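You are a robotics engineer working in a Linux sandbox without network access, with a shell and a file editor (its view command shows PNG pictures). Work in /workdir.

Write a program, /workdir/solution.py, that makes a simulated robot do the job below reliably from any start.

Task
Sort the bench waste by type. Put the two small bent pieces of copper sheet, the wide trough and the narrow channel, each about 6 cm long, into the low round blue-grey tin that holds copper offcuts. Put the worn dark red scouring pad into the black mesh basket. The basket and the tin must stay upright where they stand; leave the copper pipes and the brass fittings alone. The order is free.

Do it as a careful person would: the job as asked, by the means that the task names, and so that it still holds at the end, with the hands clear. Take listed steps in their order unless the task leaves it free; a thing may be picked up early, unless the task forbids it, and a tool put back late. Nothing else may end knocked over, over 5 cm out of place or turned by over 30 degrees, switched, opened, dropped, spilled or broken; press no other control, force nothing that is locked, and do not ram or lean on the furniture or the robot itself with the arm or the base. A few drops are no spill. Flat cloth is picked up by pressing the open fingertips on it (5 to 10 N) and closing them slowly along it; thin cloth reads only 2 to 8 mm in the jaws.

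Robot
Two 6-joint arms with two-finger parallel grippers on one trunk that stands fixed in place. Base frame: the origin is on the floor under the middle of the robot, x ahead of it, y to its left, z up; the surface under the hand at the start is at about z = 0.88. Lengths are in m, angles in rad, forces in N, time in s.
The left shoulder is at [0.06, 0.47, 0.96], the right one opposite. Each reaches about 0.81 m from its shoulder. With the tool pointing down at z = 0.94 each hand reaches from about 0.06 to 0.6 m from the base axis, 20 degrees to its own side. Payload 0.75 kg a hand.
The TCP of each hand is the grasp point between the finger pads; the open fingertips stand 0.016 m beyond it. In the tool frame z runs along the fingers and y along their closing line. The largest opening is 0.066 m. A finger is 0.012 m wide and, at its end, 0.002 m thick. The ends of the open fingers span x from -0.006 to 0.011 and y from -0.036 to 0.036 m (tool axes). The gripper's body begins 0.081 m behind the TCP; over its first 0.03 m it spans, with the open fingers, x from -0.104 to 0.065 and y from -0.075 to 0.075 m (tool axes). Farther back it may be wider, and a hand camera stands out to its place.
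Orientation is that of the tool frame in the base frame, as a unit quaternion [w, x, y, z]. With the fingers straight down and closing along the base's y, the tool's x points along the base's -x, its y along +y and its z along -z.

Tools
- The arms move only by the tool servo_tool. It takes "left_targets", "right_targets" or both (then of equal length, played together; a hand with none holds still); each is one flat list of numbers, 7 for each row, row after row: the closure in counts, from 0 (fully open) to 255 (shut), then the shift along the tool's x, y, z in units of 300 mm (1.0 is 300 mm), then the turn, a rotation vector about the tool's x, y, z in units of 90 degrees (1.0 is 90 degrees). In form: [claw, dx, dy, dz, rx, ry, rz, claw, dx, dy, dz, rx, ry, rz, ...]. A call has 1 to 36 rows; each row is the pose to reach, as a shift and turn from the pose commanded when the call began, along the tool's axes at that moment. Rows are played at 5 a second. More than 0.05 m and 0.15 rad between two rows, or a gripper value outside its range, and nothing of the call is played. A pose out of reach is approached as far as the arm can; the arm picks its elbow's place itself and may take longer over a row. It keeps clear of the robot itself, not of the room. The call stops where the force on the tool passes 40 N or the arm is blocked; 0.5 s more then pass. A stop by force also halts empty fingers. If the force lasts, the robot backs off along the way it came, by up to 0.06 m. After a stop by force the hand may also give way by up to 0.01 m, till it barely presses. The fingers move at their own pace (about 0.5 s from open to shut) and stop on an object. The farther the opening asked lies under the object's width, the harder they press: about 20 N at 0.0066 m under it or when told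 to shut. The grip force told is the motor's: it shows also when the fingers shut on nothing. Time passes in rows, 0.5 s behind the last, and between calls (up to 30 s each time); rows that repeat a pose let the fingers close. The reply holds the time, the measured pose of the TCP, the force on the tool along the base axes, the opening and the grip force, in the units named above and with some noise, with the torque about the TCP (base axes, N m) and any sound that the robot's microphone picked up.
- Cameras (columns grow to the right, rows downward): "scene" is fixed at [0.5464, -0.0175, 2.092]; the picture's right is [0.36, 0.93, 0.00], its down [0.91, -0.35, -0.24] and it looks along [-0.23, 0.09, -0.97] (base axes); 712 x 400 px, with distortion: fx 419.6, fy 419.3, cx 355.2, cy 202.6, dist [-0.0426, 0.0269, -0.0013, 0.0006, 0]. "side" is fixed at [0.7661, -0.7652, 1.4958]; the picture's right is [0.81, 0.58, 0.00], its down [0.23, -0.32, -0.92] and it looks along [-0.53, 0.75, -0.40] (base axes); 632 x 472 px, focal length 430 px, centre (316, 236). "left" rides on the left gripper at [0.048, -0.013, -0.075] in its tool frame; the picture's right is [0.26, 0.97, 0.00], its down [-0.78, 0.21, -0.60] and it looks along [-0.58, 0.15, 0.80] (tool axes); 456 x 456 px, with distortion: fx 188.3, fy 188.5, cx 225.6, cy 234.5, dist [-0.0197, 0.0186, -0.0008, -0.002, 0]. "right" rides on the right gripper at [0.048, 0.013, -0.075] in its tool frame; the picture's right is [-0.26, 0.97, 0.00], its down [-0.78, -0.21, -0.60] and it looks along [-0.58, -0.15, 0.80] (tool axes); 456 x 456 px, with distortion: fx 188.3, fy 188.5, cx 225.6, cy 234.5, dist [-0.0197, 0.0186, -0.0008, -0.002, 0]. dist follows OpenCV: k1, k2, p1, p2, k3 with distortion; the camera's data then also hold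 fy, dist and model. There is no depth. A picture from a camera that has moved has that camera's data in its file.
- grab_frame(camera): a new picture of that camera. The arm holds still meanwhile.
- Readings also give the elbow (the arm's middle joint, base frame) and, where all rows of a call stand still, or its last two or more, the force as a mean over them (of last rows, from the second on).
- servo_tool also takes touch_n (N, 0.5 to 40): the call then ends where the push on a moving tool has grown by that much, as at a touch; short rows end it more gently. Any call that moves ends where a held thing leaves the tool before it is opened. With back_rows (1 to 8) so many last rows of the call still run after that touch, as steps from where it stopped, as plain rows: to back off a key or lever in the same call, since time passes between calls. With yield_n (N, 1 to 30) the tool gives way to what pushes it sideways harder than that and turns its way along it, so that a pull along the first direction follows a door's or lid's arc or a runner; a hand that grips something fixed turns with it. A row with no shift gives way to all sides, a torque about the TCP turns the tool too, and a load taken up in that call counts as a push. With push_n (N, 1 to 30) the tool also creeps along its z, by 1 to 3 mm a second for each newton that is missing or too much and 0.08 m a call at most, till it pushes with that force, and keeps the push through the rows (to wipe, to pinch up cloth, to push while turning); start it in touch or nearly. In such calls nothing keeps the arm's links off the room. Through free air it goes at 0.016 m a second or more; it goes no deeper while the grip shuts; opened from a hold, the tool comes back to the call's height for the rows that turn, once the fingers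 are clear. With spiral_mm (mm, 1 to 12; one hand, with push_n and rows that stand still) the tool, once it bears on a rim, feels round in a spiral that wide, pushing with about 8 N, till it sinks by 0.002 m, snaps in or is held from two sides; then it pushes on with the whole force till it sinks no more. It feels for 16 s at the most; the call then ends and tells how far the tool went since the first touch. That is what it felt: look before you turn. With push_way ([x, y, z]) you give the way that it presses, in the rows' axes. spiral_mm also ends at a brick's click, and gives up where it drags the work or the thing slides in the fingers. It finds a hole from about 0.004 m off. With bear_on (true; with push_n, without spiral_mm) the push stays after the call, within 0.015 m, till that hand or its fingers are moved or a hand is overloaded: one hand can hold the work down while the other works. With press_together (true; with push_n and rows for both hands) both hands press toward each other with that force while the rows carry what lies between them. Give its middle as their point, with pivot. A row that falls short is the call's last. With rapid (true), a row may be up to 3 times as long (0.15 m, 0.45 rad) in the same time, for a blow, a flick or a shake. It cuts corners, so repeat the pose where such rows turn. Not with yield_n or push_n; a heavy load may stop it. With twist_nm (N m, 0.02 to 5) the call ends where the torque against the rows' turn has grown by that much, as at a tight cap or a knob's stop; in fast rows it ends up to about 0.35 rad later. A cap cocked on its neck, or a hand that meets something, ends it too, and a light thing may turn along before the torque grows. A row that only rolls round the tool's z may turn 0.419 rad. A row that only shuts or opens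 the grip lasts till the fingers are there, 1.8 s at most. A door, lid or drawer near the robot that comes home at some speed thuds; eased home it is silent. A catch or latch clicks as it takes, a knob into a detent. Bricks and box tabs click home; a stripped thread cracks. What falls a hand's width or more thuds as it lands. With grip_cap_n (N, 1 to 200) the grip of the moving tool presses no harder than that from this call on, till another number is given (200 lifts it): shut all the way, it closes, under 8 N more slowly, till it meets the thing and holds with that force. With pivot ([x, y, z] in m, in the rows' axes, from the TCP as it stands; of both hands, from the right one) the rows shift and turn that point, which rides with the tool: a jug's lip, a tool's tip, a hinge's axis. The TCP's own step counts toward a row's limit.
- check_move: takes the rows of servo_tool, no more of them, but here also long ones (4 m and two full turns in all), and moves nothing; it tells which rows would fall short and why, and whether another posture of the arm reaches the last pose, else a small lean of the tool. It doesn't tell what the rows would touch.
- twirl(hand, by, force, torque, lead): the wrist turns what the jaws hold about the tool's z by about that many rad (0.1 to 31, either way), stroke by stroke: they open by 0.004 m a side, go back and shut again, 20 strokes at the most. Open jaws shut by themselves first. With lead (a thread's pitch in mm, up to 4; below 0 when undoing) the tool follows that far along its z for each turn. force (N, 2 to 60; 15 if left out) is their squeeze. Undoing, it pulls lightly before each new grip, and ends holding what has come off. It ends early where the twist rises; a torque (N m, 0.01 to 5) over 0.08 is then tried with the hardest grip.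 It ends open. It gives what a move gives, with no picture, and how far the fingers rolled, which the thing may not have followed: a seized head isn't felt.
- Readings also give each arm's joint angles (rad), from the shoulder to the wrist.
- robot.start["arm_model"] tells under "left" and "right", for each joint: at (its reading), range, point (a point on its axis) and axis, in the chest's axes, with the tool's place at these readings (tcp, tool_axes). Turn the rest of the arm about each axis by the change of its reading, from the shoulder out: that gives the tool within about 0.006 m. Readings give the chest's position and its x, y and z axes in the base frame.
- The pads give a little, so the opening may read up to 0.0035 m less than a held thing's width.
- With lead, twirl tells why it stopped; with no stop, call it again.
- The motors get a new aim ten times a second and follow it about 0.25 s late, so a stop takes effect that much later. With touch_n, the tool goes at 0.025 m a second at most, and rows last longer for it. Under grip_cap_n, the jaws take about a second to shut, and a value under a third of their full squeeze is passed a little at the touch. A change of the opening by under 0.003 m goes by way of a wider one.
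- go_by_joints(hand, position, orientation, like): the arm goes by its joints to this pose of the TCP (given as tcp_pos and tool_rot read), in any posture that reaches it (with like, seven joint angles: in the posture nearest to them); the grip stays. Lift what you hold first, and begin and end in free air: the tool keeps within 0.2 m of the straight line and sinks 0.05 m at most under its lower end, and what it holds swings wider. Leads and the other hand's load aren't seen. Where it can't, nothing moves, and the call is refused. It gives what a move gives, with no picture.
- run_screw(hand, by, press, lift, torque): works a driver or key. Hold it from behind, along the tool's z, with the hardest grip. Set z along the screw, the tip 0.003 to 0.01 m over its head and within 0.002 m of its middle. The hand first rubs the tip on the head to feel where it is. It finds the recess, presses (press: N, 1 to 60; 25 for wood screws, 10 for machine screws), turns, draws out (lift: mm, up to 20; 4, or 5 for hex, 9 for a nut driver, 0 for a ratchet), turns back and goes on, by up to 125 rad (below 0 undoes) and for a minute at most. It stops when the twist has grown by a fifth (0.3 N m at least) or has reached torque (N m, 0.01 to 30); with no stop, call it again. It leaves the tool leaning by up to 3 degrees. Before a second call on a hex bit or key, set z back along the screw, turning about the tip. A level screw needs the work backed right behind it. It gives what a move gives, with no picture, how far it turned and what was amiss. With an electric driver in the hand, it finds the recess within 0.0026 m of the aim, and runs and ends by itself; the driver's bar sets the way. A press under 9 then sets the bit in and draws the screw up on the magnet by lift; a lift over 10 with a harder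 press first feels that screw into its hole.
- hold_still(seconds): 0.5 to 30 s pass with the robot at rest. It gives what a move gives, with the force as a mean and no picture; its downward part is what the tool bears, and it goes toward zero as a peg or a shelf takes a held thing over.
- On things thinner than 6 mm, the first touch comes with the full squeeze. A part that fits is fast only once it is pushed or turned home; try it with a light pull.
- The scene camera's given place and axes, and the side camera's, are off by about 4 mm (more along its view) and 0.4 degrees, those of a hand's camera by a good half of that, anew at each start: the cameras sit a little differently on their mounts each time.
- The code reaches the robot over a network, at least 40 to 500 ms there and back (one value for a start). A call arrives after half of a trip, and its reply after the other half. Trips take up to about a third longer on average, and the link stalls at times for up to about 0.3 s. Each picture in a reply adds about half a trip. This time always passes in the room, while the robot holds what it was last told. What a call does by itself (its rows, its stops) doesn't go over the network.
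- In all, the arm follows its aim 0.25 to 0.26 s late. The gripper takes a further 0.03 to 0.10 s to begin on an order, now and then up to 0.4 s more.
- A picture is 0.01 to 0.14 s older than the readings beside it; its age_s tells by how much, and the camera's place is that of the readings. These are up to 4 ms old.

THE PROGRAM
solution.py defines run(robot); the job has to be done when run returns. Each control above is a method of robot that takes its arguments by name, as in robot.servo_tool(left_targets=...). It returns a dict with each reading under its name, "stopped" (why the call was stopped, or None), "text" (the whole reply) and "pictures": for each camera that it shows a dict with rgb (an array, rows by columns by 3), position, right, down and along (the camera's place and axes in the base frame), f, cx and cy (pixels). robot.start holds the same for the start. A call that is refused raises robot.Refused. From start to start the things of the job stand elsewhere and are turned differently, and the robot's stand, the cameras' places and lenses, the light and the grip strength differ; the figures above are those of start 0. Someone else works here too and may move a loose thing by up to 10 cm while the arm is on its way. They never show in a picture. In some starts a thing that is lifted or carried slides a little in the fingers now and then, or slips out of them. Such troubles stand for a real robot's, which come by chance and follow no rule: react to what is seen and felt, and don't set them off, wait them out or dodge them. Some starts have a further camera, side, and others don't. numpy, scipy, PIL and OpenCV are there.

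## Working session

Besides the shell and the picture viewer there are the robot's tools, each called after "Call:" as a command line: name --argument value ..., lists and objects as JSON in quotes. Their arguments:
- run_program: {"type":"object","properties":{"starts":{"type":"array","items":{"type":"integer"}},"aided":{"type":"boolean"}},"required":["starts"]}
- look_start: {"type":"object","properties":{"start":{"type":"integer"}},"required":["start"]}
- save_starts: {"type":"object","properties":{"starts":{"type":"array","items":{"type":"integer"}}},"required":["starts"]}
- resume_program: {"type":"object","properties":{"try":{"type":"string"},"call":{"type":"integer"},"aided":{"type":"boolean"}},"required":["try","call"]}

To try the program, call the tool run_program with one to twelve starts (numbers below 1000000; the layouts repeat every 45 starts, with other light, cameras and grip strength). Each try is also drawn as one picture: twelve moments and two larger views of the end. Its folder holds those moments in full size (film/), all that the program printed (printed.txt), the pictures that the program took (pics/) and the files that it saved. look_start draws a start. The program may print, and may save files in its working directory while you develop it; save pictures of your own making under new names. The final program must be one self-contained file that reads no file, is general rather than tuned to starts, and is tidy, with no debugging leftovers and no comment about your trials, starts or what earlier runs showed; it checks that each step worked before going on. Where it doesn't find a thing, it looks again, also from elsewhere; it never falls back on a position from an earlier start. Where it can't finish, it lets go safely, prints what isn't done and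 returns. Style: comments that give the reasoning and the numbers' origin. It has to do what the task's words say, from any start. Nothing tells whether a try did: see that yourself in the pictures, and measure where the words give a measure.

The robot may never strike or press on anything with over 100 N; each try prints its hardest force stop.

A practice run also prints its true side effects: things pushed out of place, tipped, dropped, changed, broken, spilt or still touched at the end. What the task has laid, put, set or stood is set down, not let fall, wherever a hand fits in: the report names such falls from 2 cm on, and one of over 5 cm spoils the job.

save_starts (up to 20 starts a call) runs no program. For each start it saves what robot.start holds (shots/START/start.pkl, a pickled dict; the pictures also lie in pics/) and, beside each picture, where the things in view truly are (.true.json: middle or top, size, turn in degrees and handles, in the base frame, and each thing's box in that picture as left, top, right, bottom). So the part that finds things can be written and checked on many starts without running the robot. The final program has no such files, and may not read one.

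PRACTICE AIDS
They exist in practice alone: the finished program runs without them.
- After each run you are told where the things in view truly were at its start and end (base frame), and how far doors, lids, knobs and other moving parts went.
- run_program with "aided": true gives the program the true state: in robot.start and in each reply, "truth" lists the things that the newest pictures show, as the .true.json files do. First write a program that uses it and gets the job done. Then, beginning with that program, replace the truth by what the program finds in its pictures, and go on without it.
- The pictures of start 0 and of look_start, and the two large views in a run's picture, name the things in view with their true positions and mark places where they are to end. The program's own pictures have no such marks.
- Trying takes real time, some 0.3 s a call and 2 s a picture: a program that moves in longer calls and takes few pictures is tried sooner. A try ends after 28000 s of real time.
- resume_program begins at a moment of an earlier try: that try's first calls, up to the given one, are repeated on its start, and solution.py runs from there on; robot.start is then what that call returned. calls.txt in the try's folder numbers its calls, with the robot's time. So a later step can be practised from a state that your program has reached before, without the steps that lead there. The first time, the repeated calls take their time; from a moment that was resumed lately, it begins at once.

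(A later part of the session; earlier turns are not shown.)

```bash
cd /workdir; sed -n 1,460p dev/main.py
```

```text
"""Sort the bench waste: both bent copper pieces into the tin, the scouring pad into the basket.

The job is a loop: survey the bench from above with the arms out of the way, move one thing a
step toward its place, survey again. So a thing that slipped or was moved is simply found anew.
Only the right arm reaches into the tin and only the left into the basket; a thing which that
arm cannot grip where it lies is first slid over the bench under the fingertips.
Lengths are in m and angles in rad, in the base frame unless said otherwise.
"""
from copy import copy
from dataclasses import dataclass, replace

import cv2
import numpy as np
from scipy.spatial.transform import Rotation

UP = np.array([0.0, 0.0, 1.0])
BENCH = 0.88
RANDOM = np.random.default_rng(0)

# Measured sizes of the things: length, width and height.
SIZES = {"pad": (0.104, 0.072, 0.012), "trough": (0.056, 0.027, 0.010),
         "channel": (0.056, 0.015, 0.008)}
PIECES = ["trough", "channel"]
TIN_RADIUS, TIN_TOP = 0.042, BENCH + 0.045
OFFCUT_TOP = BENCH + 0.011
BASKET_FOOT, BASKET_RIM, BASKET_TOP = 0.105, 0.126, BENCH + 0.29
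MOVED = 0.028  # two views of a thing that differ by more show that it has been moved
CLUTTER_HEIGHT = 0.035  # the valves, the tallest things within reach besides tin and basket
PIPE_HEIGHT = 0.012


class Setback(Exception):
    """A step did not work; the bench is surveyed again."""


@dataclass
class Thing:
    name: str
    centre: np.ndarray  # on the bench's surface
    angle: float        # of its long side
    score: float = 1.0  # how well it matched in the picture, 1 at best
    neighbours: np.ndarray = None  # offsets of the metal that a hand's camera saw round it

    def beyond(self, points):
        """How far points lie outside its outline."""
        sides = (points - self.centre) @ level(self.angle + np.array([0, np.pi / 2])).T
        return (abs(sides) - np.array(SIZES[self.name][:2]) / 2).max(-1)


def ramp(value, low, high):
    return np.clip((value - low) / (high - low), 0.0, 1.0)


def level(angle):
    """Level unit vectors at these headings."""
    return np.stack([np.cos(angle), np.sin(angle), np.zeros_like(angle)], -1)


def apart(a, b):
    """Level distance."""
    return np.hypot(a[..., 0] - b[..., 0], a[..., 1] - b[..., 1])


def combinations(*choices):
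    return [grid.ravel() for grid in np.meshgrid(*choices, indexing="ij")]


# ---------------------------------------------------------------------------------- seeing

def project(picture, points):
    """Pixel columns and rows of points; -1 for those far outside the field of view."""
    ray = points - np.asarray(picture["position"])
    depth = np.maximum(ray @ picture["along"], 1e-6)
    x, y = ray @ picture["right"] / depth, ray @ picture["down"] / depth
    k1, k2, p1, p2, k3 = picture.get("dist", np.zeros(5))
    r2 = np.minimum(x * x + y * y, 3.0)  # beyond 60 degrees the lens model is void
    gain = 1 + k1 * r2 + k2 * r2 ** 2 + k3 * r2 ** 3
    u = x * gain + 2 * p1 * x * y + p2 * (r2 + 2 * x * x)
    v = y * gain + 2 * p2 * x * y + p1 * (r2 + 2 * y * y)
    column = np.where(r2 < 3.0, picture["f"] * u + picture["cx"], -1)
    row = np.where(r2 < 3.0, picture.get("fy", picture["f"]) * v + picture["cy"], -1)
    return column.astype(np.float32), row.astype(np.float32)


def tints(rgb):
    """Warmth (log red/blue), redness (log red/green) and brightness.

    Ratios hardly change with the light; the 8 counts added calm the grain in dark places.
    """
    log = np.log(rgb.astype(np.float32) + 8)
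    return log[..., 0] - log[..., 2], log[..., 0] - log[..., 1], rgb.max(-1).astype(np.float32)


def colour_cast(rgb):
    """The warmth and redness of grey in this picture; casts range from -0.15 to 0.3.

    The robot is dark grey and fills most of any picture's darkest fifth. Its shadows catch the
    bench's blue, though, so they only hint at a warm cast; then all that is as grey is taken.
    """
    warmth, redness, light = tints(rgb[::3, ::3])
    darkest = light <= np.percentile(light, 20)
    cast = np.maximum([np.median(warmth[darkest]), np.median(redness[darkest])], 0)
    for _ in range(2):
        grey = (abs(warmth - cast[0]) < 0.2) & (abs(redness - cast[1]) < 0.13) & (light < 125)
        if grey.any():
            cast = np.maximum([np.median(warmth[grey]), np.median(redness[grey])], -0.15)
    return cast


class View:
    """A picture redrawn to scale on a plane, with maps (0 to 1) of what each cell looks like.

    With the colour cast taken out, the blue bench has a warmth of -0.2 (in a sheen) to -0.7,
    grey has 0 and copper 0.2 to 0.45. Copper's redness is under 0.35, the pad's over 0.6.
    """

    def __init__(self, picture, middle, half, step, axes=np.eye(3)):
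        self.step = step
        u, v = self.cells(half)
        self.points = middle + u[..., None] * axes[:, 0] + v[..., None] * axes[:, 1]
        image = np.ascontiguousarray(picture["rgb"])
        column, row = project(picture, self.points)
        self.seen = ((column >= 0) & (column <= image.shape[1] - 1)
                     & (row >= 0) & (row <= image.shape[0] - 1))
        warmth, redness, self.light = tints(cv2.remap(image, column, row, cv2.INTER_LINEAR))
        # Overexposed, copper loses its red at 255 and turns cream, while a sheen stays white.
        burnt = ramp(self.light, 240, 252) * ramp(warmth, 0.0, 0.04) * self.seen
        cast = colour_cast(image)
        warmth, redness = warmth - cast[0], redness - cast[1]

        # The sheen varies over the bench, so each cell is compared with the blue around it.
        blue = self.seen & (warmth < -0.15)
        weight = self.blur(blue, 0.04) + 0.01
        bench_warmth = (self.blur(warmth * blue, 0.04) - 0.004) / weight
        shade = self.light * weight / (self.blur(self.light * blue, 0.04) + 1.5)
        self.foreign = np.where(self.seen, np.maximum(ramp(1 - warmth / bench_warmth, 0.25, 0.7),
                                                      1 - ramp(shade, 0.25, 0.4)), 1.0)
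        self.red = ramp(redness, 0.35, 0.55) * self.seen
        self.warm = (ramp(warmth, 0.0, 0.14) * ramp(redness, 0.02, 0.1) * ramp(self.light, 25, 45)
                     * self.seen)
        self.copper = (np.maximum(self.warm * ramp(shade, 0.45, 0.75), burnt)
                       * (1 - ramp(redness, 0.42, 0.55)))
        self.dark = (self.foreign * (1 - ramp(warmth, 0.1, 0.2)) * (1 - ramp(shade, 0.7, 0.9))
                     * self.seen)

    def bench_top(self):
        """1 within the outline of the largest blue patch, whatever lies on it, else 0."""
        _, labels, stats, _ = cv2.connectedComponentsWithStats(np.uint8(self.foreign < 0.3))
        top = np.zeros(labels.shape, np.uint8)
        if len(stats) > 1:
            largest = np.uint8(labels == 1 + np.argmax(stats[1:, cv2.CC_STAT_AREA]))
            cv2.fillConvexPoly(top, cv2.convexHull(cv2.findNonZero(largest)), 1)
        return top

    def cells(self, half):
        rows, columns = np.ceil(np.broadcast_to(half, 2) / self.step)
        return np.mgrid[-rows:rows + 1, -columns:columns + 1] * self.step

    def blur(self, values, sigma):
        return cv2.GaussianBlur(values.astype(np.float32), (0, 0), sigma / self.step)

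    @staticmethod
    def mean(values, stencil):
        """The mean of the values under the stencil, for every place of the stencil."""
        padded = np.pad(values.astype(np.float32), len(stencil) // 2, "edge")
        return cv2.matchTemplate(padded, np.float32(stencil / stencil.sum()), cv2.TM_CCORR)

    def fit(self, inside, outside, depth, a, b):
        """How well a shape is filled with `inside` while a 1 cm band round it lacks `outside`.

        depth is the distance beyond its outline; a and b tell its four sides apart. The worst
        side counts extra, so that the end of a handle or a plate's corner does not pass.
        """
        band = (depth > 0.002) & (depth < 0.012)
        sides = [self.mean(outside, band & side) for side in (a > abs(b), -a > abs(b),
                                                              b > abs(a), -b > abs(a))]
        filled = self.mean(inside, ramp(-depth, -self.step / 2, self.step / 2))
        return filled - 0.6 * np.mean(sides, 0) - 0.4 * np.max(sides, 0)

    def discs(self, inside, outside, radius):
        u, v = self.cells(radius + 0.012)
        return self.fit(inside, outside, np.hypot(u, v) - radius, u, v)

    def rectangles(self, inside, outside, name, angles):
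        """For every cell, the best score of that thing's outline and the angle it has then."""
        length, width = SIZES[name][:2]
        u, v = self.cells(np.hypot(length, width) / 2 + 0.017)
        scores = []
        for angle in angles:
            a, b = u * np.cos(angle) + v * np.sin(angle), v * np.cos(angle) - u * np.sin(angle)
            depth = np.maximum(abs(a) - length / 2, abs(b) - width / 2)
            scores.append(self.fit(inside, outside, depth, a / length, b / width))
        return np.max(scores, 0), angles[np.argmax(scores, 0)]

    def peak(self, score, allowed=True):
        """The best cell; the blur finds the middle of a flat top."""
        smooth = np.where(allowed, self.blur(score, 0.002), -np.inf)
        return np.unravel_index(np.argmax(smooth), smooth.shape)

    def on_bench(self, cell):
        return np.append(self.points[cell][:2], BENCH)

    def pieces(self, allowed, outside):
        """The two best matches of a copper piece, the better one first."""
        inside = np.minimum(self.foreign * self.seen, 2 * self.blur(self.copper, 0.003))
        angles = np.radians(np.arange(0, 180, 10 if self.step > 0.002 else 5))
        fits = {name: self.rectangles(inside, outside, name, angles) for name in PIECES}
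        things = []
        for _ in PIECES:
            matches = []
            for name, (score, angle) in fits.items():
                cell = self.peak(score, allowed)
                matches.append(Thing(name, self.on_bench(cell), angle[cell], score[cell]))
            things.append(max(matches, key=lambda thing: thing.score))
            allowed = allowed & (things[-1].beyond(self.points) > 0.008)
        return things

    def neighbours(self, piece):
        """Offsets from a piece of the other copper and brass within 0.05 m.

        Seen aslant, its own patch, with any white glint in it, spreads up to 0.016 m past its
        outline; a patch that spreads farther takes in something that touches it.
        """
        beyond, metal = piece.beyond(self.points), self.blur(self.warm, 0.0015) > 0.35
        _, labels = cv2.connectedComponents(np.uint8(metal | (self.light > 235)))
        own = metal & np.isin(labels, labels[beyond < 0])
        if (beyond[own] > 0.022).any():
            own &= beyond < 0.006
        return self.points[metal & ~own & (beyond < 0.05)] - piece.centre

    def pads(self, allowed):
        """The red patch most like the pad in size and squareness, in a list of one or none."""
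        things = []
        for outline in cv2.findContours(np.uint8(self.blur(self.red, 0.002) > 0.6),
                                        cv2.RETR_EXTERNAL, cv2.CHAIN_APPROX_SIMPLE)[0]:
            box = cv2.boxPoints(cv2.minAreaRect(outline))[:, ::-1]  # as rows and columns
            cell = tuple(np.clip(np.rint(box.mean(0)).astype(int), 0, np.array(allowed.shape) - 1))
            short, long = sorted(np.diff(box[:3], axis=0) * self.step, key=np.linalg.norm)
            size = np.linalg.norm([long, short], axis=1) + self.step
            if allowed[cell] and size[1] > 0.03:
                filled = cv2.contourArea(outline) * self.step ** 2 / size.prod()
                score = filled * (1 - 0.6 * abs(np.log(size / SIZES["pad"][:2])).sum())
                angle = np.arctan2(long[1], long[0])
                things.append(Thing("pad", self.on_bench(cell), angle, score))
        return sorted(things, key=lambda thing: thing.score)[-1:]


def whole_bench(picture, height):
    """All that the two arms can reach, in cells about as fine as the overhead camera's pixels."""
    return View(picture, np.array([0.48, 0.05, height]), (0.36, 0.7), 0.0025)


def find_basket(picture, last=None):
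    """The mesh is hard to see, but its floor is a dark disc and its rim a thin dark ring.

    Either alone can be faint; together they score over 0.45, and anything else under 0.25.
    Given its last place, the basket is taken to be there still unless another fits clearly better.
    """
    foot, rim = [whole_bench(picture, height) if last is None
                 else View(picture, np.append(last[:2], height), 0.27, 0.0025)
                 for height in (BENCH + 0.017, BASKET_TOP)]
    disc = foot.discs(np.maximum(foot.dark, foot.red), foot.foreign, BASKET_FOOT + 0.003)
    lines = ramp(cv2.morphologyEx(np.log(rim.light + 8), cv2.MORPH_BLACKHAT, np.ones((7, 7))),
                 0.07, 0.3)
    off = abs(np.hypot(*rim.cells(BASKET_RIM + 0.016)) - BASKET_RIM)
    ring = rim.mean(lines, off < 0.003) - rim.mean(lines, abs(off - 0.011) < 0.003)
    score = (disc + cv2.dilate(ring, np.ones((3, 3)))) / 2
    if last is None:
        cell = foot.peak(score)
    else:
        cell = foot.peak(score, apart(foot.points, last) < 0.125)
        if score[cell] < max(score[apart(foot.points, last) < 0.012].max() + 0.08, 0.25):
            return last, score[cell]
    return foot.on_bench(cell), score[cell]


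def find_tin(picture):
    """From afar the tin is a grey disc with some copper in it."""
    view = whole_bench(picture, TIN_TOP)
    offcuts = view.mean(view.copper, np.hypot(*view.cells(TIN_RADIUS)) < 0.8 * TIN_RADIUS)
    foreign = view.foreign * view.bench_top()  # it may stand at the very edge
    score = view.discs(foreign * (1 - view.red) * view.seen, foreign, TIN_RADIUS)
    score -= 0.3 * (1 - ramp(offcuts, 0.0, 0.05))
    cell = view.peak(score)
    return view.on_bench(cell), score[cell]


def tin_below(picture, tin, tip):
    """From the hand over it, the tin is a grey disc with a dark inner wall on the blue bench.

    The fingers fill the picture below their tips; that part and all copper are left out.
    """
    view = View(picture, tin + (TIN_TOP - BENCH) * UP, 0.16, 0.0015)
    clear = ((project(picture, view.points)[1] < project(picture, tip)[1])
             * view.seen * (1 - view.copper))
    depth = np.hypot(*view.cells(TIN_RADIUS + 0.01)) - TIN_RADIUS

    def share(values, stencil):
        return view.mean(values * clear, stencil) / np.maximum(view.mean(clear, stencil), 0.4)

    score = (share(view.dark, abs(depth + 0.006) < 0.003) + share(view.foreign, depth < 0)
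             + share(2 - view.dark - view.foreign, abs(depth - 0.006) < 0.004)) / 2 - 1
    # The tin scores over 0.65, bare bench under 0.35, but other things nearby up to 0.78.
    score -= 0.35 * ramp(apart(view.points, tin), MOVED, MOVED + 0.005)
    cell = view.peak(score)
    return view.on_bench(cell), score[cell]


def near_corner(picture, pad, near):
    """The pad, shifted so that its corner by that point lies just where the picture has it.

    From low down its far parts are too foreshortened to fit the whole outline.
    """
    inward = level(pad.angle + np.array([0, np.pi / 2]))
    inward *= np.sign(inward @ (pad.centre - near))[:, None]
    corner = pad.centre - np.array(SIZES["pad"][:2]) / 2 @ inward
    view = View(picture, corner, 0.06, 0.001)
    cells = (view.points[view.blur(view.red, 0.001) > 0.4] - corner) @ inward.T
    cells = cells[cells.max(1) < 0.035]
    if len(cells) < 300:  # a quarter of what the corner fills
        raise Setback("the pad's corner is not where it was")
    return replace(pad, centre=pad.centre + (np.percentile(cells, 2, axis=0) - 0.001) @ inward)


def in_hand(picture, tip, tool):
    """Whether copper or red shows at the fingertips, and how far to their side its middle is."""
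    view = View(picture, tip, 0.03, 0.001, tool)
    x, y = view.cells(0.03)
    across = view.warm * (abs(x - 0.004) < 0.008)
    # The fingers hide half of this disc; a held thing fills 0.13 of it or more.
    filled = np.maximum(view.warm, view.red)[np.hypot(x - 0.006, y) < 0.016].mean()
    return filled > 0.1, (across * y).sum() / (across.sum() + 1)


# ------------------------------------------------------------------------- the arms' geometry
# From robot.start["arm_model"]. Joint angles q: waist, shoulder, elbow, forearm roll, wrist
# pitch, wrist roll. All functions take whole arrays of postures.

SHOULDERS = {"left": np.array([0.06, 0.47, 0.96]), "right": np.array([0.06, -0.47, 0.96])}
UPPER_ARM, FOREARM, HAND = 0.30585, 0.3, 0.19974  # the last from the wrist to the TCP
UPPER_ARM_BEND = 0.19595
JOINT_LOW = np.array([-3.05, -1.82, 0.035, -3.05, 0.1, -3.05])  # wrist pitch 0 is singular
JOINT_HIGH = np.array([3.05, 1.22, 3.1, 3.05, 2.2, 3.05])
WRIST_TO_TOOL = np.array([[0.0, 0, 1], [0, 1, 0], [-1, 0, 0]])
TIP = np.array([0.0025, 0.0, 0.016])  # the middle between the fingertips, in tool axes
FULL_GAP = 0.066


def turn(axis, angle):
    """Rotation matrices about x, y or z (axis 0, 1, 2)."""
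    i, j = (axis + 1) % 3, (axis + 2) % 3
    matrix = np.zeros(np.shape(angle) + (3, 3))
    matrix[..., axis, axis] = 1
    matrix[..., i, i] = matrix[..., j, j] = np.cos(angle)
    matrix[..., j, i], matrix[..., i, j] = np.sin(angle), -np.sin(angle)
    return matrix


def tool_axes(heading, tilt):
    """Fingers leaning from straight down toward the heading, closing on a level line across it."""
    return turn(2, heading) @ turn(1, -np.asarray(tilt)) @ np.diag([-1.0, 1.0, -1.0])


def bearing(hand, point):
    return np.arctan2(point[..., 1] - SHOULDERS[hand][1], point[..., 0] - SHOULDERS[hand][0])


def links(hand, q):
    """Elbow, wrist and TCP, and the axes of the forearm and of the tool."""
    waist = turn(2, q[..., 0])
    elbow = SHOULDERS[hand] + UPPER_ARM * (waist @ turn(1, q[..., 1] + UPPER_ARM_BEND))[..., 2]
    forearm = waist @ turn(1, q[..., 1] + q[..., 2] - np.pi / 2)
    wrist = elbow + FOREARM * forearm[..., 0]
    tool = forearm @ turn(0, q[..., 3]) @ turn(1, q[..., 4]) @ turn(0, q[..., 5]) @ WRIST_TO_TOOL
    return elbow, wrist, wrist + HAND * tool[..., 2], forearm, tool


def tool_pose(hand, q):
    _, _, tcp, _, tool = links(hand, q)
    return tcp, tool


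def tip_at(hand, q):
    tcp, tool = tool_pose(hand, q)
    return tcp + tool @ TIP


def posture(hand, tip, tool):
    """The elbow-up joint angles that put the fingertips there; NaN where out of reach."""
    x, y, z = np.moveaxis(tip - tool @ (TIP + HAND * UP) - SHOULDERS[hand], -1, 0)
    span = np.sqrt(x * x + y * y + z * z)
    with np.errstate(invalid="ignore"):
        rise = np.arccos((UPPER_ARM ** 2 + span ** 2 - FOREARM ** 2) / (2 * UPPER_ARM * span))
        bend = np.arccos((span ** 2 - UPPER_ARM ** 2 - FOREARM ** 2) / (2 * UPPER_ARM * FOREARM))
    waist = np.arctan2(y, x)
    lean = np.pi / 2 - np.arcsin(z / span) - rise
    forearm = turn(2, waist) @ turn(1, lean + bend - np.pi / 2)
    w = np.swapaxes(forearm, -1, -2) @ tool @ WRIST_TO_TOOL.T
    return np.stack([waist, lean - UPPER_ARM_BEND, bend + UPPER_ARM_BEND,
                     np.arctan2(w[..., 1, 0], -w[..., 2, 0]),
                     np.arccos(np.clip(w[..., 0, 0], -1, 1)),
                     np.arctan2(w[..., 0, 1], w[..., 0, 2])], -1)


def effort(q, other):
    """The distance between postures, each joint weighted by how far it swings the arm."""
    return np.linalg.norm((q - other) * [1.0, 1.0, 0.7, 0.3, 0.4, 0.2], axis=-1)


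def raised(hand, q, height):
    """The posture lifted by the shoulder alone.

    The other joints then rest in their friction, so the hand comes down where it went up.
    """
    return q - np.eye(6)[1] * height / apart(tool_pose(hand, q)[0], SHOULDERS[hand])


def overlooking(hand, q, height):
    """The posture raised for a look at where its fingertips were.

    Leaning by over 25 degrees, the hand's camera would look past that place, so the hand first
    rights itself about the wrist.
    """
    _, wrist, _, _, tool = links(hand, q)
    excess = max(np.arccos(-tool[2, 2]) - np.radians(25), 0) * (tool[2, 0] < 0)
    righted = tool @ turn(1, excess)
    tip = wrist + righted @ (TIP + HAND * UP)
    return raised(hand, posture(hand, tip, righted), height + (tip_at(hand, q) - tip)[2])


def parked(hand, outward=0.45):
    """Leaning back with the fingertips over the basket's height, out of the camera's way."""
    return np.array([outward if hand == "left" else -outward, -0.6, 1.6, 0.0, 1.55, 0.0])


# The arm as balls (x, y, z, radius), close enough together that the rim cannot pass between.
FOREARM_BALLS = np.array([(x, y, 0, 0.024) for x in (0, 0.04) for y in (-0.023, 0.023)]
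                         + [(x, 0, 0, 0.016) for x in (0.08, 0.11, 0.14, 0.17)]
                         + [(x, 0, 0, 0.026) for x in (0.2, 0.225, 0.25, 0.275, 0.3)])
GRIPPER_BALLS = np.array(
    [(0, 0, z, 0.032) for z in (-0.18, -0.155, -0.13)]
    + [(x, y, z, 0) for x in (-0.025, 0.025) for y in (-0.075, -0.05, 0.05, 0.075)
       for z in (-0.081, -0.111)]                                            # the fingers' rail
    + [(x, y, z, 0) for x in (-0.104, -0.08, -0.055) for y in (-0.021, 0.021)
       for z in (-0.09, -0.115, -0.14)]                                      # the bracket
    + [(x, y, z, 0) for x, z in ((0.065, -0.081), (0.045, -0.07)) for y in (-0.026, 0.026)])
# Each finger is a pyramid that widens by 0.3 (x, both ways) and 0.4 (outward) of its height.
FINGER_BALLS = np.array([(TIP[0] + x, side * y, TIP[2] - h, 0) for h in (0, 0.015, 0.035, 0.06)
                         for x, y in ((-0.006 - 0.3 * h, 1e-4), (0.006 + 0.3 * h, 1e-4),
                                      (0, 0.002 + 0.4 * h)) for side in (-1, 1)])
# Bunched in the jaws, the pad sticks out up to 0.07 m, most of it away from the camera.
PAD_BALLS = np.array(
    [(x, side * y, TIP[2] + z, 0.006) for side in (-1, 1)
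     for x, y, z in ((-0.055, 0.01, 0.045), (-0.015, 0.04, 0.065), (0.045, 0.035, 0))])


# -------------------------------------------------------------------------------- planning
# Every choice is the cheapest of many candidates. Costs are 0 when easy and 1 at the limit.

def tight(clearance, least, ample):
```

```bash
cd /workdir; sed -n 460,900p dev/main.py
```

```text
def tight(clearance, least, ample):
    return np.maximum((ample - clearance) / (ample - least), 0) ** 3


class Room:
    """What the arms must keep clear of, from one overhead picture."""

    def __init__(self, picture, tried):
        self.tried = tried  # postures in which a hand has come down before
        self.basket = self.tin = None
        self.things = []
        self.picture = picture
        self.camera = np.asarray(picture["position"])
        self.view = whole_bench(picture, BENCH + 0.006)
        self.inland = self.margin(self.view.bench_top())  # the distance from the bench's edge
        self.free = self.inland                           # and from clutter as well
        self.heights = np.zeros_like(self.inland)
        self.corner = self.view.points[0, 0]

    def margin(self, region):
        return cv2.distanceTransform(np.uint8(region), cv2.DIST_L2, 5) * self.view.step

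    def as_seen(self, thing, seen):
        """The room where a hand has it, given one thing as seen from overhead and from that hand.

        The two views differ by up to 0.02 m, for the thing's neighbours just as for the thing.
        """
        room, shift = copy(self), seen.centre - thing.centre
        if np.linalg.norm(shift) < MOVED:
            room.basket, room.tin, room.corner = shift + [self.basket, self.tin, self.corner]
        if seen.neighbours is not None:  # from overhead a thin pipe hardly shows
            metal = np.zeros_like(self.heights)
            metal[room.cells(seen.centre + seen.neighbours)] = PIPE_HEIGHT
            room.heights = np.maximum(self.heights, cv2.dilate(metal, np.ones((3, 3))))
        return room

    def tin_differs(self, earlier):
        """Whether something has come into the tin since that earlier survey.

        A piece changes the brightness of 6 cm2 or more by a tenth; the grain stays under that.
        """
        change = self.view.blur(np.log((self.view.light + 8) / (earlier.view.light + 8)), 0.002)
        inside = change[apart(self.view.points, self.tin) < TIN_RADIUS] - np.median(change)
        return (abs(inside) > 0.1).sum() * self.view.step ** 2 > 0.0002

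    def focus(self, target):
        """Maps the height of whatever else lies on the bench, 6 mm wider than it is seen."""
        points = self.view.points
        clutter = (self.view.foreign > 0.6) & (self.inland > 0.01)
        clutter &= apart(points, self.tin) > TIN_RADIUS + 0.02
        for share in np.linspace(0, 1, 7):  # the basket leans away from the camera in the map
            height = share * (BASKET_TOP - BENCH)
            scale = (self.camera[2] - BENCH) / (self.camera[2] - BENCH - height)
            radius = BASKET_FOOT + share * (BASKET_RIM - BASKET_FOOT) + 0.015
            middle = self.camera + scale * (self.basket - self.camera)
            clutter &= apart(points, middle) > scale * radius
        clutter = cv2.morphologyEx(np.uint8(clutter), cv2.MORPH_OPEN, np.ones((2, 2)))
        heights = CLUTTER_HEIGHT * clutter
        for thing in self.things:
            heights[thing.beyond(points) < 0.01] = 0
        self.free = np.minimum(self.inland, self.margin(heights == 0))
        for thing in self.things:
            if thing is not target:
                heights[thing.beyond(points) < 0] = SIZES[thing.name][2]
        self.heights = cv2.dilate(heights, cv2.getStructuringElement(cv2.MORPH_ELLIPSE, (5, 5)))

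    def cells(self, points):
        cell = np.rint((points[..., :2] - self.corner[:2]) / self.view.step).astype(int)
        return tuple(np.moveaxis(np.clip(cell, 0, np.array(self.heights.shape) - 1), -1, 0))

    def at(self, chart, points):
        return chart[self.cells(points)]

    def staleness(self, q):
        """A thing that is still where a hand came down calls for another way of coming down."""
        return sum(0.15 * np.exp(-(np.nan_to_num(effort(q, old)) / 0.12) ** 2)
                   for old in self.tried)

    def strain(self, hand, q, gap, airborne=False, load=None, in_basket=False):
        """The cost of postures: nearness to things, to the joints' ends and to full stretch."""
        cost = np.full(q.shape[:-1], np.inf)
        valid = ((q > JOINT_LOW) & (q < JOINT_HIGH)).all(-1)
        gap, q = np.broadcast_to(gap, cost.shape)[valid], q[valid]
        elbow, wrist, tcp, forearm, tool = links(hand, q)
        shoulder = SHOULDERS[hand]

        def placed(balls, origin, axes):
            return origin[:, None] + balls[:, :3] @ np.swapaxes(axes, 1, 2)

        fingers = placed(FINGER_BALLS, tcp, tool) + (
            np.sign(FINGER_BALLS[:, 1:2]) * (tool[:, None, :, 1] * gap[:, None, None] / 2))
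        upper_arm = shoulder + np.array([[0.6], [0.75], [0.9]]) * (elbow - shoulder)[:, None]
        parts = [(placed(GRIPPER_BALLS, tcp, tool), GRIPPER_BALLS[:, 3]),
                 (placed(FOREARM_BALLS, elbow, forearm), FOREARM_BALLS[:, 3]),
                 (upper_arm, [0.035] * 3), (fingers, FINGER_BALLS[:, 3])]
        if load == "pad":  # it may also swing down in the grip
            parts += [(placed(PAD_BALLS, tcp, tool), PAD_BALLS[:, 3]),
                      (tcp[:, None] - 0.1 * UP, [0])]
        points = np.concatenate([part for part, _ in parts], 1).astype(np.float32)
        radii = np.concatenate([part for _, part in parts]).astype(np.float32)
        z = points[..., 2]

        wall = apart(points, self.basket) - (
            BASKET_FOOT + (BASKET_RIM - BASKET_FOOT) * ramp(z, BENCH, BASKET_TOP))
        if in_basket:
            wall = abs(wall)
        wall, above = wall - 0.004, z - BASKET_TOP  # the rim's tube is 8 mm thick
        basket = outside_corner(wall, above) - radii
        if not in_basket:  # a brush low down cannot tip it, so there a gap of 0 is the limit
            basket += np.maximum(0.05 - basket, 0) * 0.24 * (1 - ramp(z, BENCH + 0.05, BENCH + 0.2))
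        tin = outside_corner(apart(points, self.tin) - TIN_RADIUS, z - TIN_TOP) - radii
        underside = z - radii - BENCH
        heights = self.at(self.heights, points)
        # The hand may truly lean 0.1 rad from its reading, which is 0.01 m at its body; the
        # wrist is 0.015 m off. Near full stretch (0.606 m) friction reads as a stopping force.
        # A far reach can only miss, so it does not rule a posture out as soon as the rest.
        reach = (tight(underside[:, :len(GRIPPER_BALLS)].min(1), 0.008, 0.025)
                 + tight(-np.linalg.norm(wrist - shoulder, axis=1), -0.594, -0.54))
        total = (tight(basket.min(1), 0.012, 0.05) + tight(tin.min(1), 0.006, 0.03)
                 + np.minimum(reach, 0.6 + 0.3 * reach)
                 + tight(np.minimum(q - JOINT_LOW, JOINT_HIGH - q).min(1), 0.03, 0.25)
                 # On the waist's axis the wrist would leave the waist's angle undefined.
                 + tight(((wrist - shoulder) * level(q[:, 0])).sum(1), 0.07, 0.13)
                 + tight(np.linalg.norm(tcp - shoulder, axis=1), 0.15, 0.22)
                 # Clutter's height is a guess and a light touch does no harm: it never forbids.
                 + 0.5 * ramp(np.where(heights > 0, heights - underside, -1).max(1), -0.003, 0.012))
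        if airborne:
            total += tight(fingers[..., 2].min(1) - BENCH, 0.01, 0.06)
        if load:  # should it slip, it is to land on the bench, and a piece not among the pipes
            margin = self.inland if load == "pad" else self.free
            total += 0.3 * (1 - ramp(self.at(margin, tcp + 0.04 * tool[..., 2]), 0, 0.1))
        cost[valid] = total
        return cost


def outside_corner(beside, above):
    """Signed distance from an upright cylinder, given those from its wall and its top."""
    return (np.hypot(np.maximum(beside, 0), np.maximum(above, 0))
            + np.minimum(np.maximum(beside, above), 0))


def plan_route(room, hand, start, goal, gap, load):
    """Postures to pass through: straight on if that is free, else two bred by trial and error."""
    def strains(vias):
        ends = np.ones((len(vias), 1, 1))
        knots = np.concatenate([ends * start, vias, ends * goal], 1)
        share = np.linspace(0, 1, 14)[:, None]
        q = knots[:, :-1, None] * (1 - share) + knots[:, 1:, None] * share
        return (np.minimum(room.strain(hand, q, gap, airborne=True, load=load), 500),
                effort(knots[:, 1:], knots[:, :-1]))

    straight = start + np.array([[1 / 3], [2 / 3]]) * (goal - start)
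    strain = strains(straight[None])[0].ravel()
    unavoidable = max(strain[0], strain[-1])
    if strain.max() < unavoidable + 0.05:
        return [goal]
    tucked = np.array([start, goal])
    tucked[:, [1, 2, 4]] = parked(hand)[[1, 2, 4]]
    lifted = np.array([raised(hand, start, 0.25), raised(hand, goal, 0.25)])
    waist_last = np.array([np.append(start[0], goal[1:]), goal])
    best = np.array([straight, tucked, lifted, (tucked + lifted) / 2,
                     waist_last, (waist_last + straight) / 2])
    for spread in (0.4, 0.3, 0.2, 0.15, 0.1, 0.05):
        vias = np.concatenate([best, RANDOM.normal(np.resize(best, (60, 2, 6)), spread)])
        strain, lengths = strains(vias)
        order = np.argsort((lengths * (1 + 6 * strain.mean(2))).sum(1) + 3 * strain.max((1, 2)))
        best = vias[order[:6]]
    if strain[order[0]].max() > max(unavoidable, 1) + 0.5:
        raise Setback(f"no clear way for the {hand} arm")
    return [*best[0], goal]


@dataclass
class Touch:
    """Where a hand is to come down: to grip a thing, or to slide it along a way."""
    hand: str
    cost: float
    q: np.ndarray
    gap: float
    side: int = 0  # in a grip of the pad, which way along the tool's y the outer finger lies
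    way: np.ndarray = None


def carrier(name):
    return "left" if name == "pad" else "right"


def touching(hand, point, heading, tilt):
    """The posture in which the fingers meet that point.

    Leaning, the 12 mm wide fingertips meet things with their lower edge, short of their middle.
    """
    lean = np.sin(tilt)[..., None]
    return posture(hand, point + 0.006 * abs(lean) * UP + 0.01 * lean * level(heading),
                   tool_axes(heading, tilt))


def grips(room, name, centres, angles):
    """Cost, posture, opening and side of the ways to grip a thing, for each of these places."""
    hand, (length, width, _) = carrier(name), SIZES[name]
    if name == "pad":
        # The pad is wider than the jaws, and fingers on top of it only skid. So one finger
        # stands 0.016 m beside an edge and the other on top. They stay 0.022 m from the near end,
        # so that the rest hangs down to the basket's floor, which the hand cannot reach.
        edge, side, skew, tilt = combinations(np.arange(4), [-1, 1], np.radians([-12, 0, 12]),
                                              np.radians([20, 30, 38, 45, 50]))
        outward = angles[:, None] + edge * np.pi / 2
        forward = outward - side * np.pi / 2
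        across, along = np.where(edge % 2, [[width], [length]], [[length], [width]])[..., None] / 2
        beside = (centres[:, None] + (across + 0.016) * level(outward)
                  - (along - 0.022) * level(forward))
        heading, gap = forward + skew, np.full(skew.shape, FULL_GAP)
        inward = -side[:, None] * level(heading + np.pi / 2)
        tips = beside + FULL_GAP / 2 * inward
        cost = 0.1 * (skew / np.radians(12)) ** 2 + 0.3 * abs(np.radians(42) - tilt)
        # The hand ends up by the inner finger, and needs room there too.
        shut = room.strain(hand, touching(hand, beside + 0.06 * inward, heading, tilt), 0.01)
    else:
        # Across its width. Leaning lengthens the reach; a piece met askew turns into the jaws.
        flip, skew, tilt = combinations([0, np.pi], np.radians(np.arange(-40, 41, 10)),
                                        np.radians([-35, -25, -12, 0, 12, 22, 30, 37, 44, 50]))
        heading = angles[:, None] + flip + skew
        tips = centres[:, None] + np.zeros((len(skew), 1))
        # The two pieces can be taken for each other, so the jaws open for the wider one.
        gap = np.minimum(SIZES["trough"][1] / np.cos(skew) + 0.012 * abs(np.tan(skew)) + 0.024,
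                         FULL_GAP)
        cost = 0.5 * abs(skew / np.radians(40)) ** 2.5 + 0.12 * tilt ** 2 + 0.05 * (tilt < 0)
        side, shut = np.zeros(len(skew), int), 0
    q = touching(hand, tips, heading, tilt)
    strain = np.maximum(room.strain(hand, q, gap), shut)
    # Whatever else lies between the open fingers would be taken along.
    between = tips[..., None, :] + (np.linspace(-0.5, 0.5, 9)[:, None] * gap[:, None, None]
                                    * level(heading + np.pi / 2)[..., None, :])
    strain += 0.6 * (room.at(room.heights, between) > 0).any(-1)
    return cost + strain + tight(room.at(room.inland, tips), 0.005, 0.05), q, gap, side


def choose(room, cost, q, near):
    """The index and cost of the best of these postures to come down in; infinite if none will do.

    With near, the hand is already there: postures close to it are preferred, and the limit is a
    little wider, so that a small correction does not overturn the plan.
    """
    cost = np.where(cost < (1.3 if near is None else 1.6), cost + room.staleness(q), np.inf)
    bias = 0 if near is None else 0.5 * np.nan_to_num(effort(q, near))
    best = np.unravel_index(np.argmin(cost + bias), cost.shape)
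    return best, cost[best]


def plan_grip(room, thing, near):
    costs, q, gap, side = grips(room, thing.name, thing.centre[None], np.array([thing.angle]))
    best, cost = choose(room, costs[0], q[0], near)
    return Touch(carrier(thing.name), cost, q[0][best], gap[best], side[best])


def plan_slide(room, thing, hands, near):
    """The best way to slide a thing to where its carrier grips it easily.

    Two fingertips on the pad also turn it; a piece under the shut tips keeps its angle.
    """
    length, width, height = SIZES[thing.name]
    pad = thing.name == "pad"
    steps = np.arange(-0.3, 0.301, 0.025)
    dx, dy, twist = combinations(steps, steps, np.radians([-40, -20, 0, 20, 40] if pad else [0]))
    moves = np.stack([dx, dy, 0 * dx], -1)
    share = np.linspace(0, 1, 13)
    centres = thing.centre + moves[:, None] * share[:, None]
    a, b = combinations(np.linspace(-0.5, 0.5, 5) * length, np.linspace(-0.5, 0.5, 3) * width)
    outline = centres[:, :, None] + np.stack([a, b, 0 * a], -1) @ turn(
        2, -thing.angle - twist[:, None] * share)
    blocked = ((room.at(room.heights, outline) > 0) | (room.at(room.inland, outline) == 0)
               | (apart(outline, room.tin) < TIN_RADIUS + 0.012)
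               | (apart(outline, room.basket) < BASKET_FOOT + 0.015)).sum(2)
    cost = (0.2 + 0.6 * np.hypot(dx, dy) + 0.05 * abs(twist)
            + 0.15 * (blocked.max(1) - blocked[:, 0] + blocked[:, -1])
            + 0.15 * (1 - ramp(room.at(room.inland, centres[:, -1]), 0.03, 0.12)))
    free = np.flatnonzero((cost < 0.8) & (np.hypot(dx, dy) > 0.01))
    gripping = grips(room, thing.name, centres[free, -1], thing.angle + twist[free])[0]
    cost = cost[free] + gripping.min(1)
    goals, cost = free[np.argsort(cost)[:120]], np.sort(cost)[:120]

    # Pressed near its leading edge a piece would roll away, so the fingers go 6 mm farther back,
    # and leaning ones up to 12 mm, so that their slanting underside hooks it. At the very end of
    # their reach they lean all the way and make do with less.
    back = -moves[goals, None, None] / np.hypot(dx, dy)[goals, None, None, None]
    swing, kind = combinations(np.radians(np.arange(-75, 76, 25)), np.arange(8))
    tilt, short = np.radians([0, 20, 33, 43, 50, 55, 55, 55])[kind], 0.008 * np.maximum(kind - 5, 0)
    offset = height * UP if pad else (0.006 + 0.008 * np.sin(tilt) - short)[:, None, None] * back
    gap = 0.035 if pad else 0.003
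    best = Touch(hands[0], np.inf, None, gap)
    for hand in hands if len(goals) else []:
        heading = bearing(hand, thing.centre) + swing[:, None] + twist[goals, None, None] * share
        ways = touching(hand, centres[goals, None] + offset, heading, tilt[:, None])
        strain = room.strain(hand, ways[:, :, ::4], gap).max(2)
        smooth = (abs(np.diff(ways, axis=2)) < 0.5).all((2, 3))  # else a joint would wrap round
        totals = np.where(smooth & (strain < 1.3),
                          cost[:, None] + 0.4 * strain + 0.03 * tilt + 5 * short, np.inf)
        choice, total = choose(room, totals, ways[:, :, 0], near)
        if total < best.cost:
            best = Touch(hand, total, ways[choice][0], gap, way=ways[choice])
    return best


def plan_touch(room, thing, earlier=None):
    """A grip if that is easy, else the cheaper of a grip and a slide.

    A hand that is on its way keeps to a slide, and to a grip unless that has become much worse.
    """
    hands, near, loyalty = ([earlier.hand], earlier.q, 0.3) if earlier else ([*SHOULDERS], None, 0)
    if earlier and earlier.way is not None:
        return plan_slide(room, thing, hands, near)
    grip = plan_grip(room, thing, near)
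    if grip.cost < 0.3 + loyalty:
        return grip
    slide = plan_slide(room, thing, hands, near)
    return slide if slide.cost + loyalty < grip.cost else grip


def plan_descent(room, hand):
    """Postures from over the basket down into it, as deep as is safe and useful.

    Over the rim the hand can only lean far outward, and it has to right itself while the
    forearm comes down over the rim. For each height, dynamic programming picks the fingertips'
    offset from the middle and their tilt.
    """
    heading = bearing(hand, room.basket)
    offset, tilt = combinations(np.arange(-0.07, 0.051, 0.01), np.radians(np.arange(-20, 76, 5)))
    heights = np.append(np.arange(BASKET_TOP + 0.13, 1.03, -0.02), np.arange(1.025, 0.97, -0.01))
    tips = room.basket + offset[:, None] * level(heading) + (heights - BENCH)[:, None, None] * UP
    q = posture(hand, tips, tool_axes(heading, tilt))
    strain = room.strain(hand, q, 0.01, load="pad", in_basket=True)
    change = ((offset - offset[:, None]) / 0.025) ** 2 + ((tilt - tilt[:, None]) / 0.2) ** 2
    ways, totals = np.arange(len(tilt))[:, None], strain[0] ** 2
    deepest = None
    for row in range(1, len(heights)):
        onward = totals + np.where(change < 1.5, 0.02 * change, np.inf)
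        ways = np.column_stack([ways[onward.argmin(1)], np.arange(len(tilt))])
        totals = onward.min(1) + strain[row] ** 2
        way = np.arange(row + 1), ways[np.argmin(totals + 0.3 * tilt ** 2)]
        # The pad hangs 0.07 m down. Tight places are accepted only to get it well under the rim.
        if heights[row] < BASKET_TOP and strain[way].max() < (1.2 if heights[row] > 1.06 else 0.6):
            deepest = q[way]
    if deepest is None:
        raise Setback("the hand does not fit into the basket")
    return deepest


# ---------------------------------------------------------------------------------- moving

class Stopped(Setback):
    """The robot ended a move early."""


def reachable(postures):
    if not np.isfinite(postures).all():
        raise Stopped("out of reach")
    return np.array(postures)


def subdivide(hand, knots, step):
    """Postures along the knots, within that step and 0.1 rad of each other at the tool."""
    path = []
    for before, q in zip(reachable(knots), knots[1:]):
        tcp, tool = tool_pose(hand, np.linspace(before, q, 9))
        angles = Rotation.from_matrix(np.swapaxes(tool[:-1], 1, 2) @ tool[1:]).magnitude()
        shifts = np.linalg.norm(np.diff(tcp, axis=0), axis=1)
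        size = 8 * max(shifts.max() / step, angles.max() / 0.1)
        path += list(np.linspace(before, q, max(1, int(np.ceil(size))) + 1)[1:])
    return path


class Arm:
    """One arm, steered by its joints with their friction allowed for.

    A joint moves only once its aim leads it by enough to overcome its friction, so every move
    adds that lead in the joint's direction of travel.
    """

    def __init__(self, robot, hand):
        self.robot, self.hand = robot, hand
        self.opening = FULL_GAP
        self.read(robot.start)
        self.aim = self.q.copy()

    def read(self, reply):
        # The third of the seven readings is a dummy; the left arm's are mirrored.
        mirror = -1 if self.hand == "left" else 1
        angles = np.delete(reply[f"{self.hand}_joint angles"], 2)
        self.q = angles * [mirror, 1, 1, mirror, 1, mirror]
        self.tool = Rotation.from_quat(np.roll(reply[f"{self.hand}_tool_rot"], -1)).as_matrix()
        self.tip = np.array(reply[f"{self.hand}_tcp_pos"]) + self.tool @ TIP
        self.gap = reply[f"{self.hand}_finger_gap"]

    def look(self):
        return self.robot.grab_frame(camera=self.hand)["pictures"][self.hand]

    def leads(self, q):
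        """The measured leads for turning down and up; the shoulder's grows with its load."""
        load = np.array([apart(point, SHOULDERS[self.hand]) for point in links(self.hand, q)[:3]])
        return (-np.array([0.003, 0.002 + load @ [0.049, 0.048, 0.02], 0.013, 0.004, 0.011, 0.005]),
                np.array([0.003, 0.002, 0.010, 0.004, 0.004, 0.005]))

    def send(self, aims, openings, press=0):
        """One servo call through these aims of the joints and openings of the jaws."""
        origin, axes = tool_pose(self.hand, self.aim)
        options = {"push_n": press, "push_way": (-UP @ axes).tolist()} if press else {}
        tcp, tool = tool_pose(self.hand, reachable(aims))
        rows = np.column_stack([np.rint(255 * (1 - np.clip(openings, 0, FULL_GAP) / FULL_GAP)),
                                (tcp - origin) @ axes / 0.3,
                                Rotation.from_matrix(axes.T @ tool).as_rotvec() / (np.pi / 2)])
        options[f"{self.hand}_targets"] = rows.ravel().tolist()
        try:
            reply = self.robot.servo_tool(**options)
        except self.robot.Refused as refusal:
            raise Stopped(f"move refused: {refusal}")
        self.read(reply)
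        self.aim, self.opening = np.array(aims[-1]), openings[-1]
        if reply["stopped"] or "out of reach" in reply["text"]:
            self.aim = self.q.copy()  # the robot now holds the place it has got to
            raise Stopped(reply["stopped"] or "out of reach")

    def follow(self, knots, step=0.035, opening=None, press=0):
        """Moves through the postures, bearing down with so many newtons meanwhile."""
        opening = self.opening if opening is None else opening
        start = before = self.q
        lead, aims = self.aim - self.q, [self.aim]
        for q in subdivide(self.hand, [self.q, *knots], step):
            down, up = self.leads(q)
            # The lead swings over within the first 0.006 rad of a joint's travel.
            share = 1 - np.exp(-abs(q - before) / 0.006)
            lead = lead + share * (np.where(q > before, up, down) - lead)
            aims.append(q + lead)
            before = q
        aims = subdivide(self.hand, aims, 0.042)
        for first in range(0, len(aims), 24):  # 24 rows of 0.1 rad stay short of half a turn
            part = aims[first:first + 24]
            self.send(part, [opening] * len(part), press)
        # Rows are relative, so the aim is reckoned from the readings and no error piles up.
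        self.aim = self.q + np.where(abs(self.q - start) > 0.015, lead,
                                     np.clip(self.aim - self.q, down, up))
```

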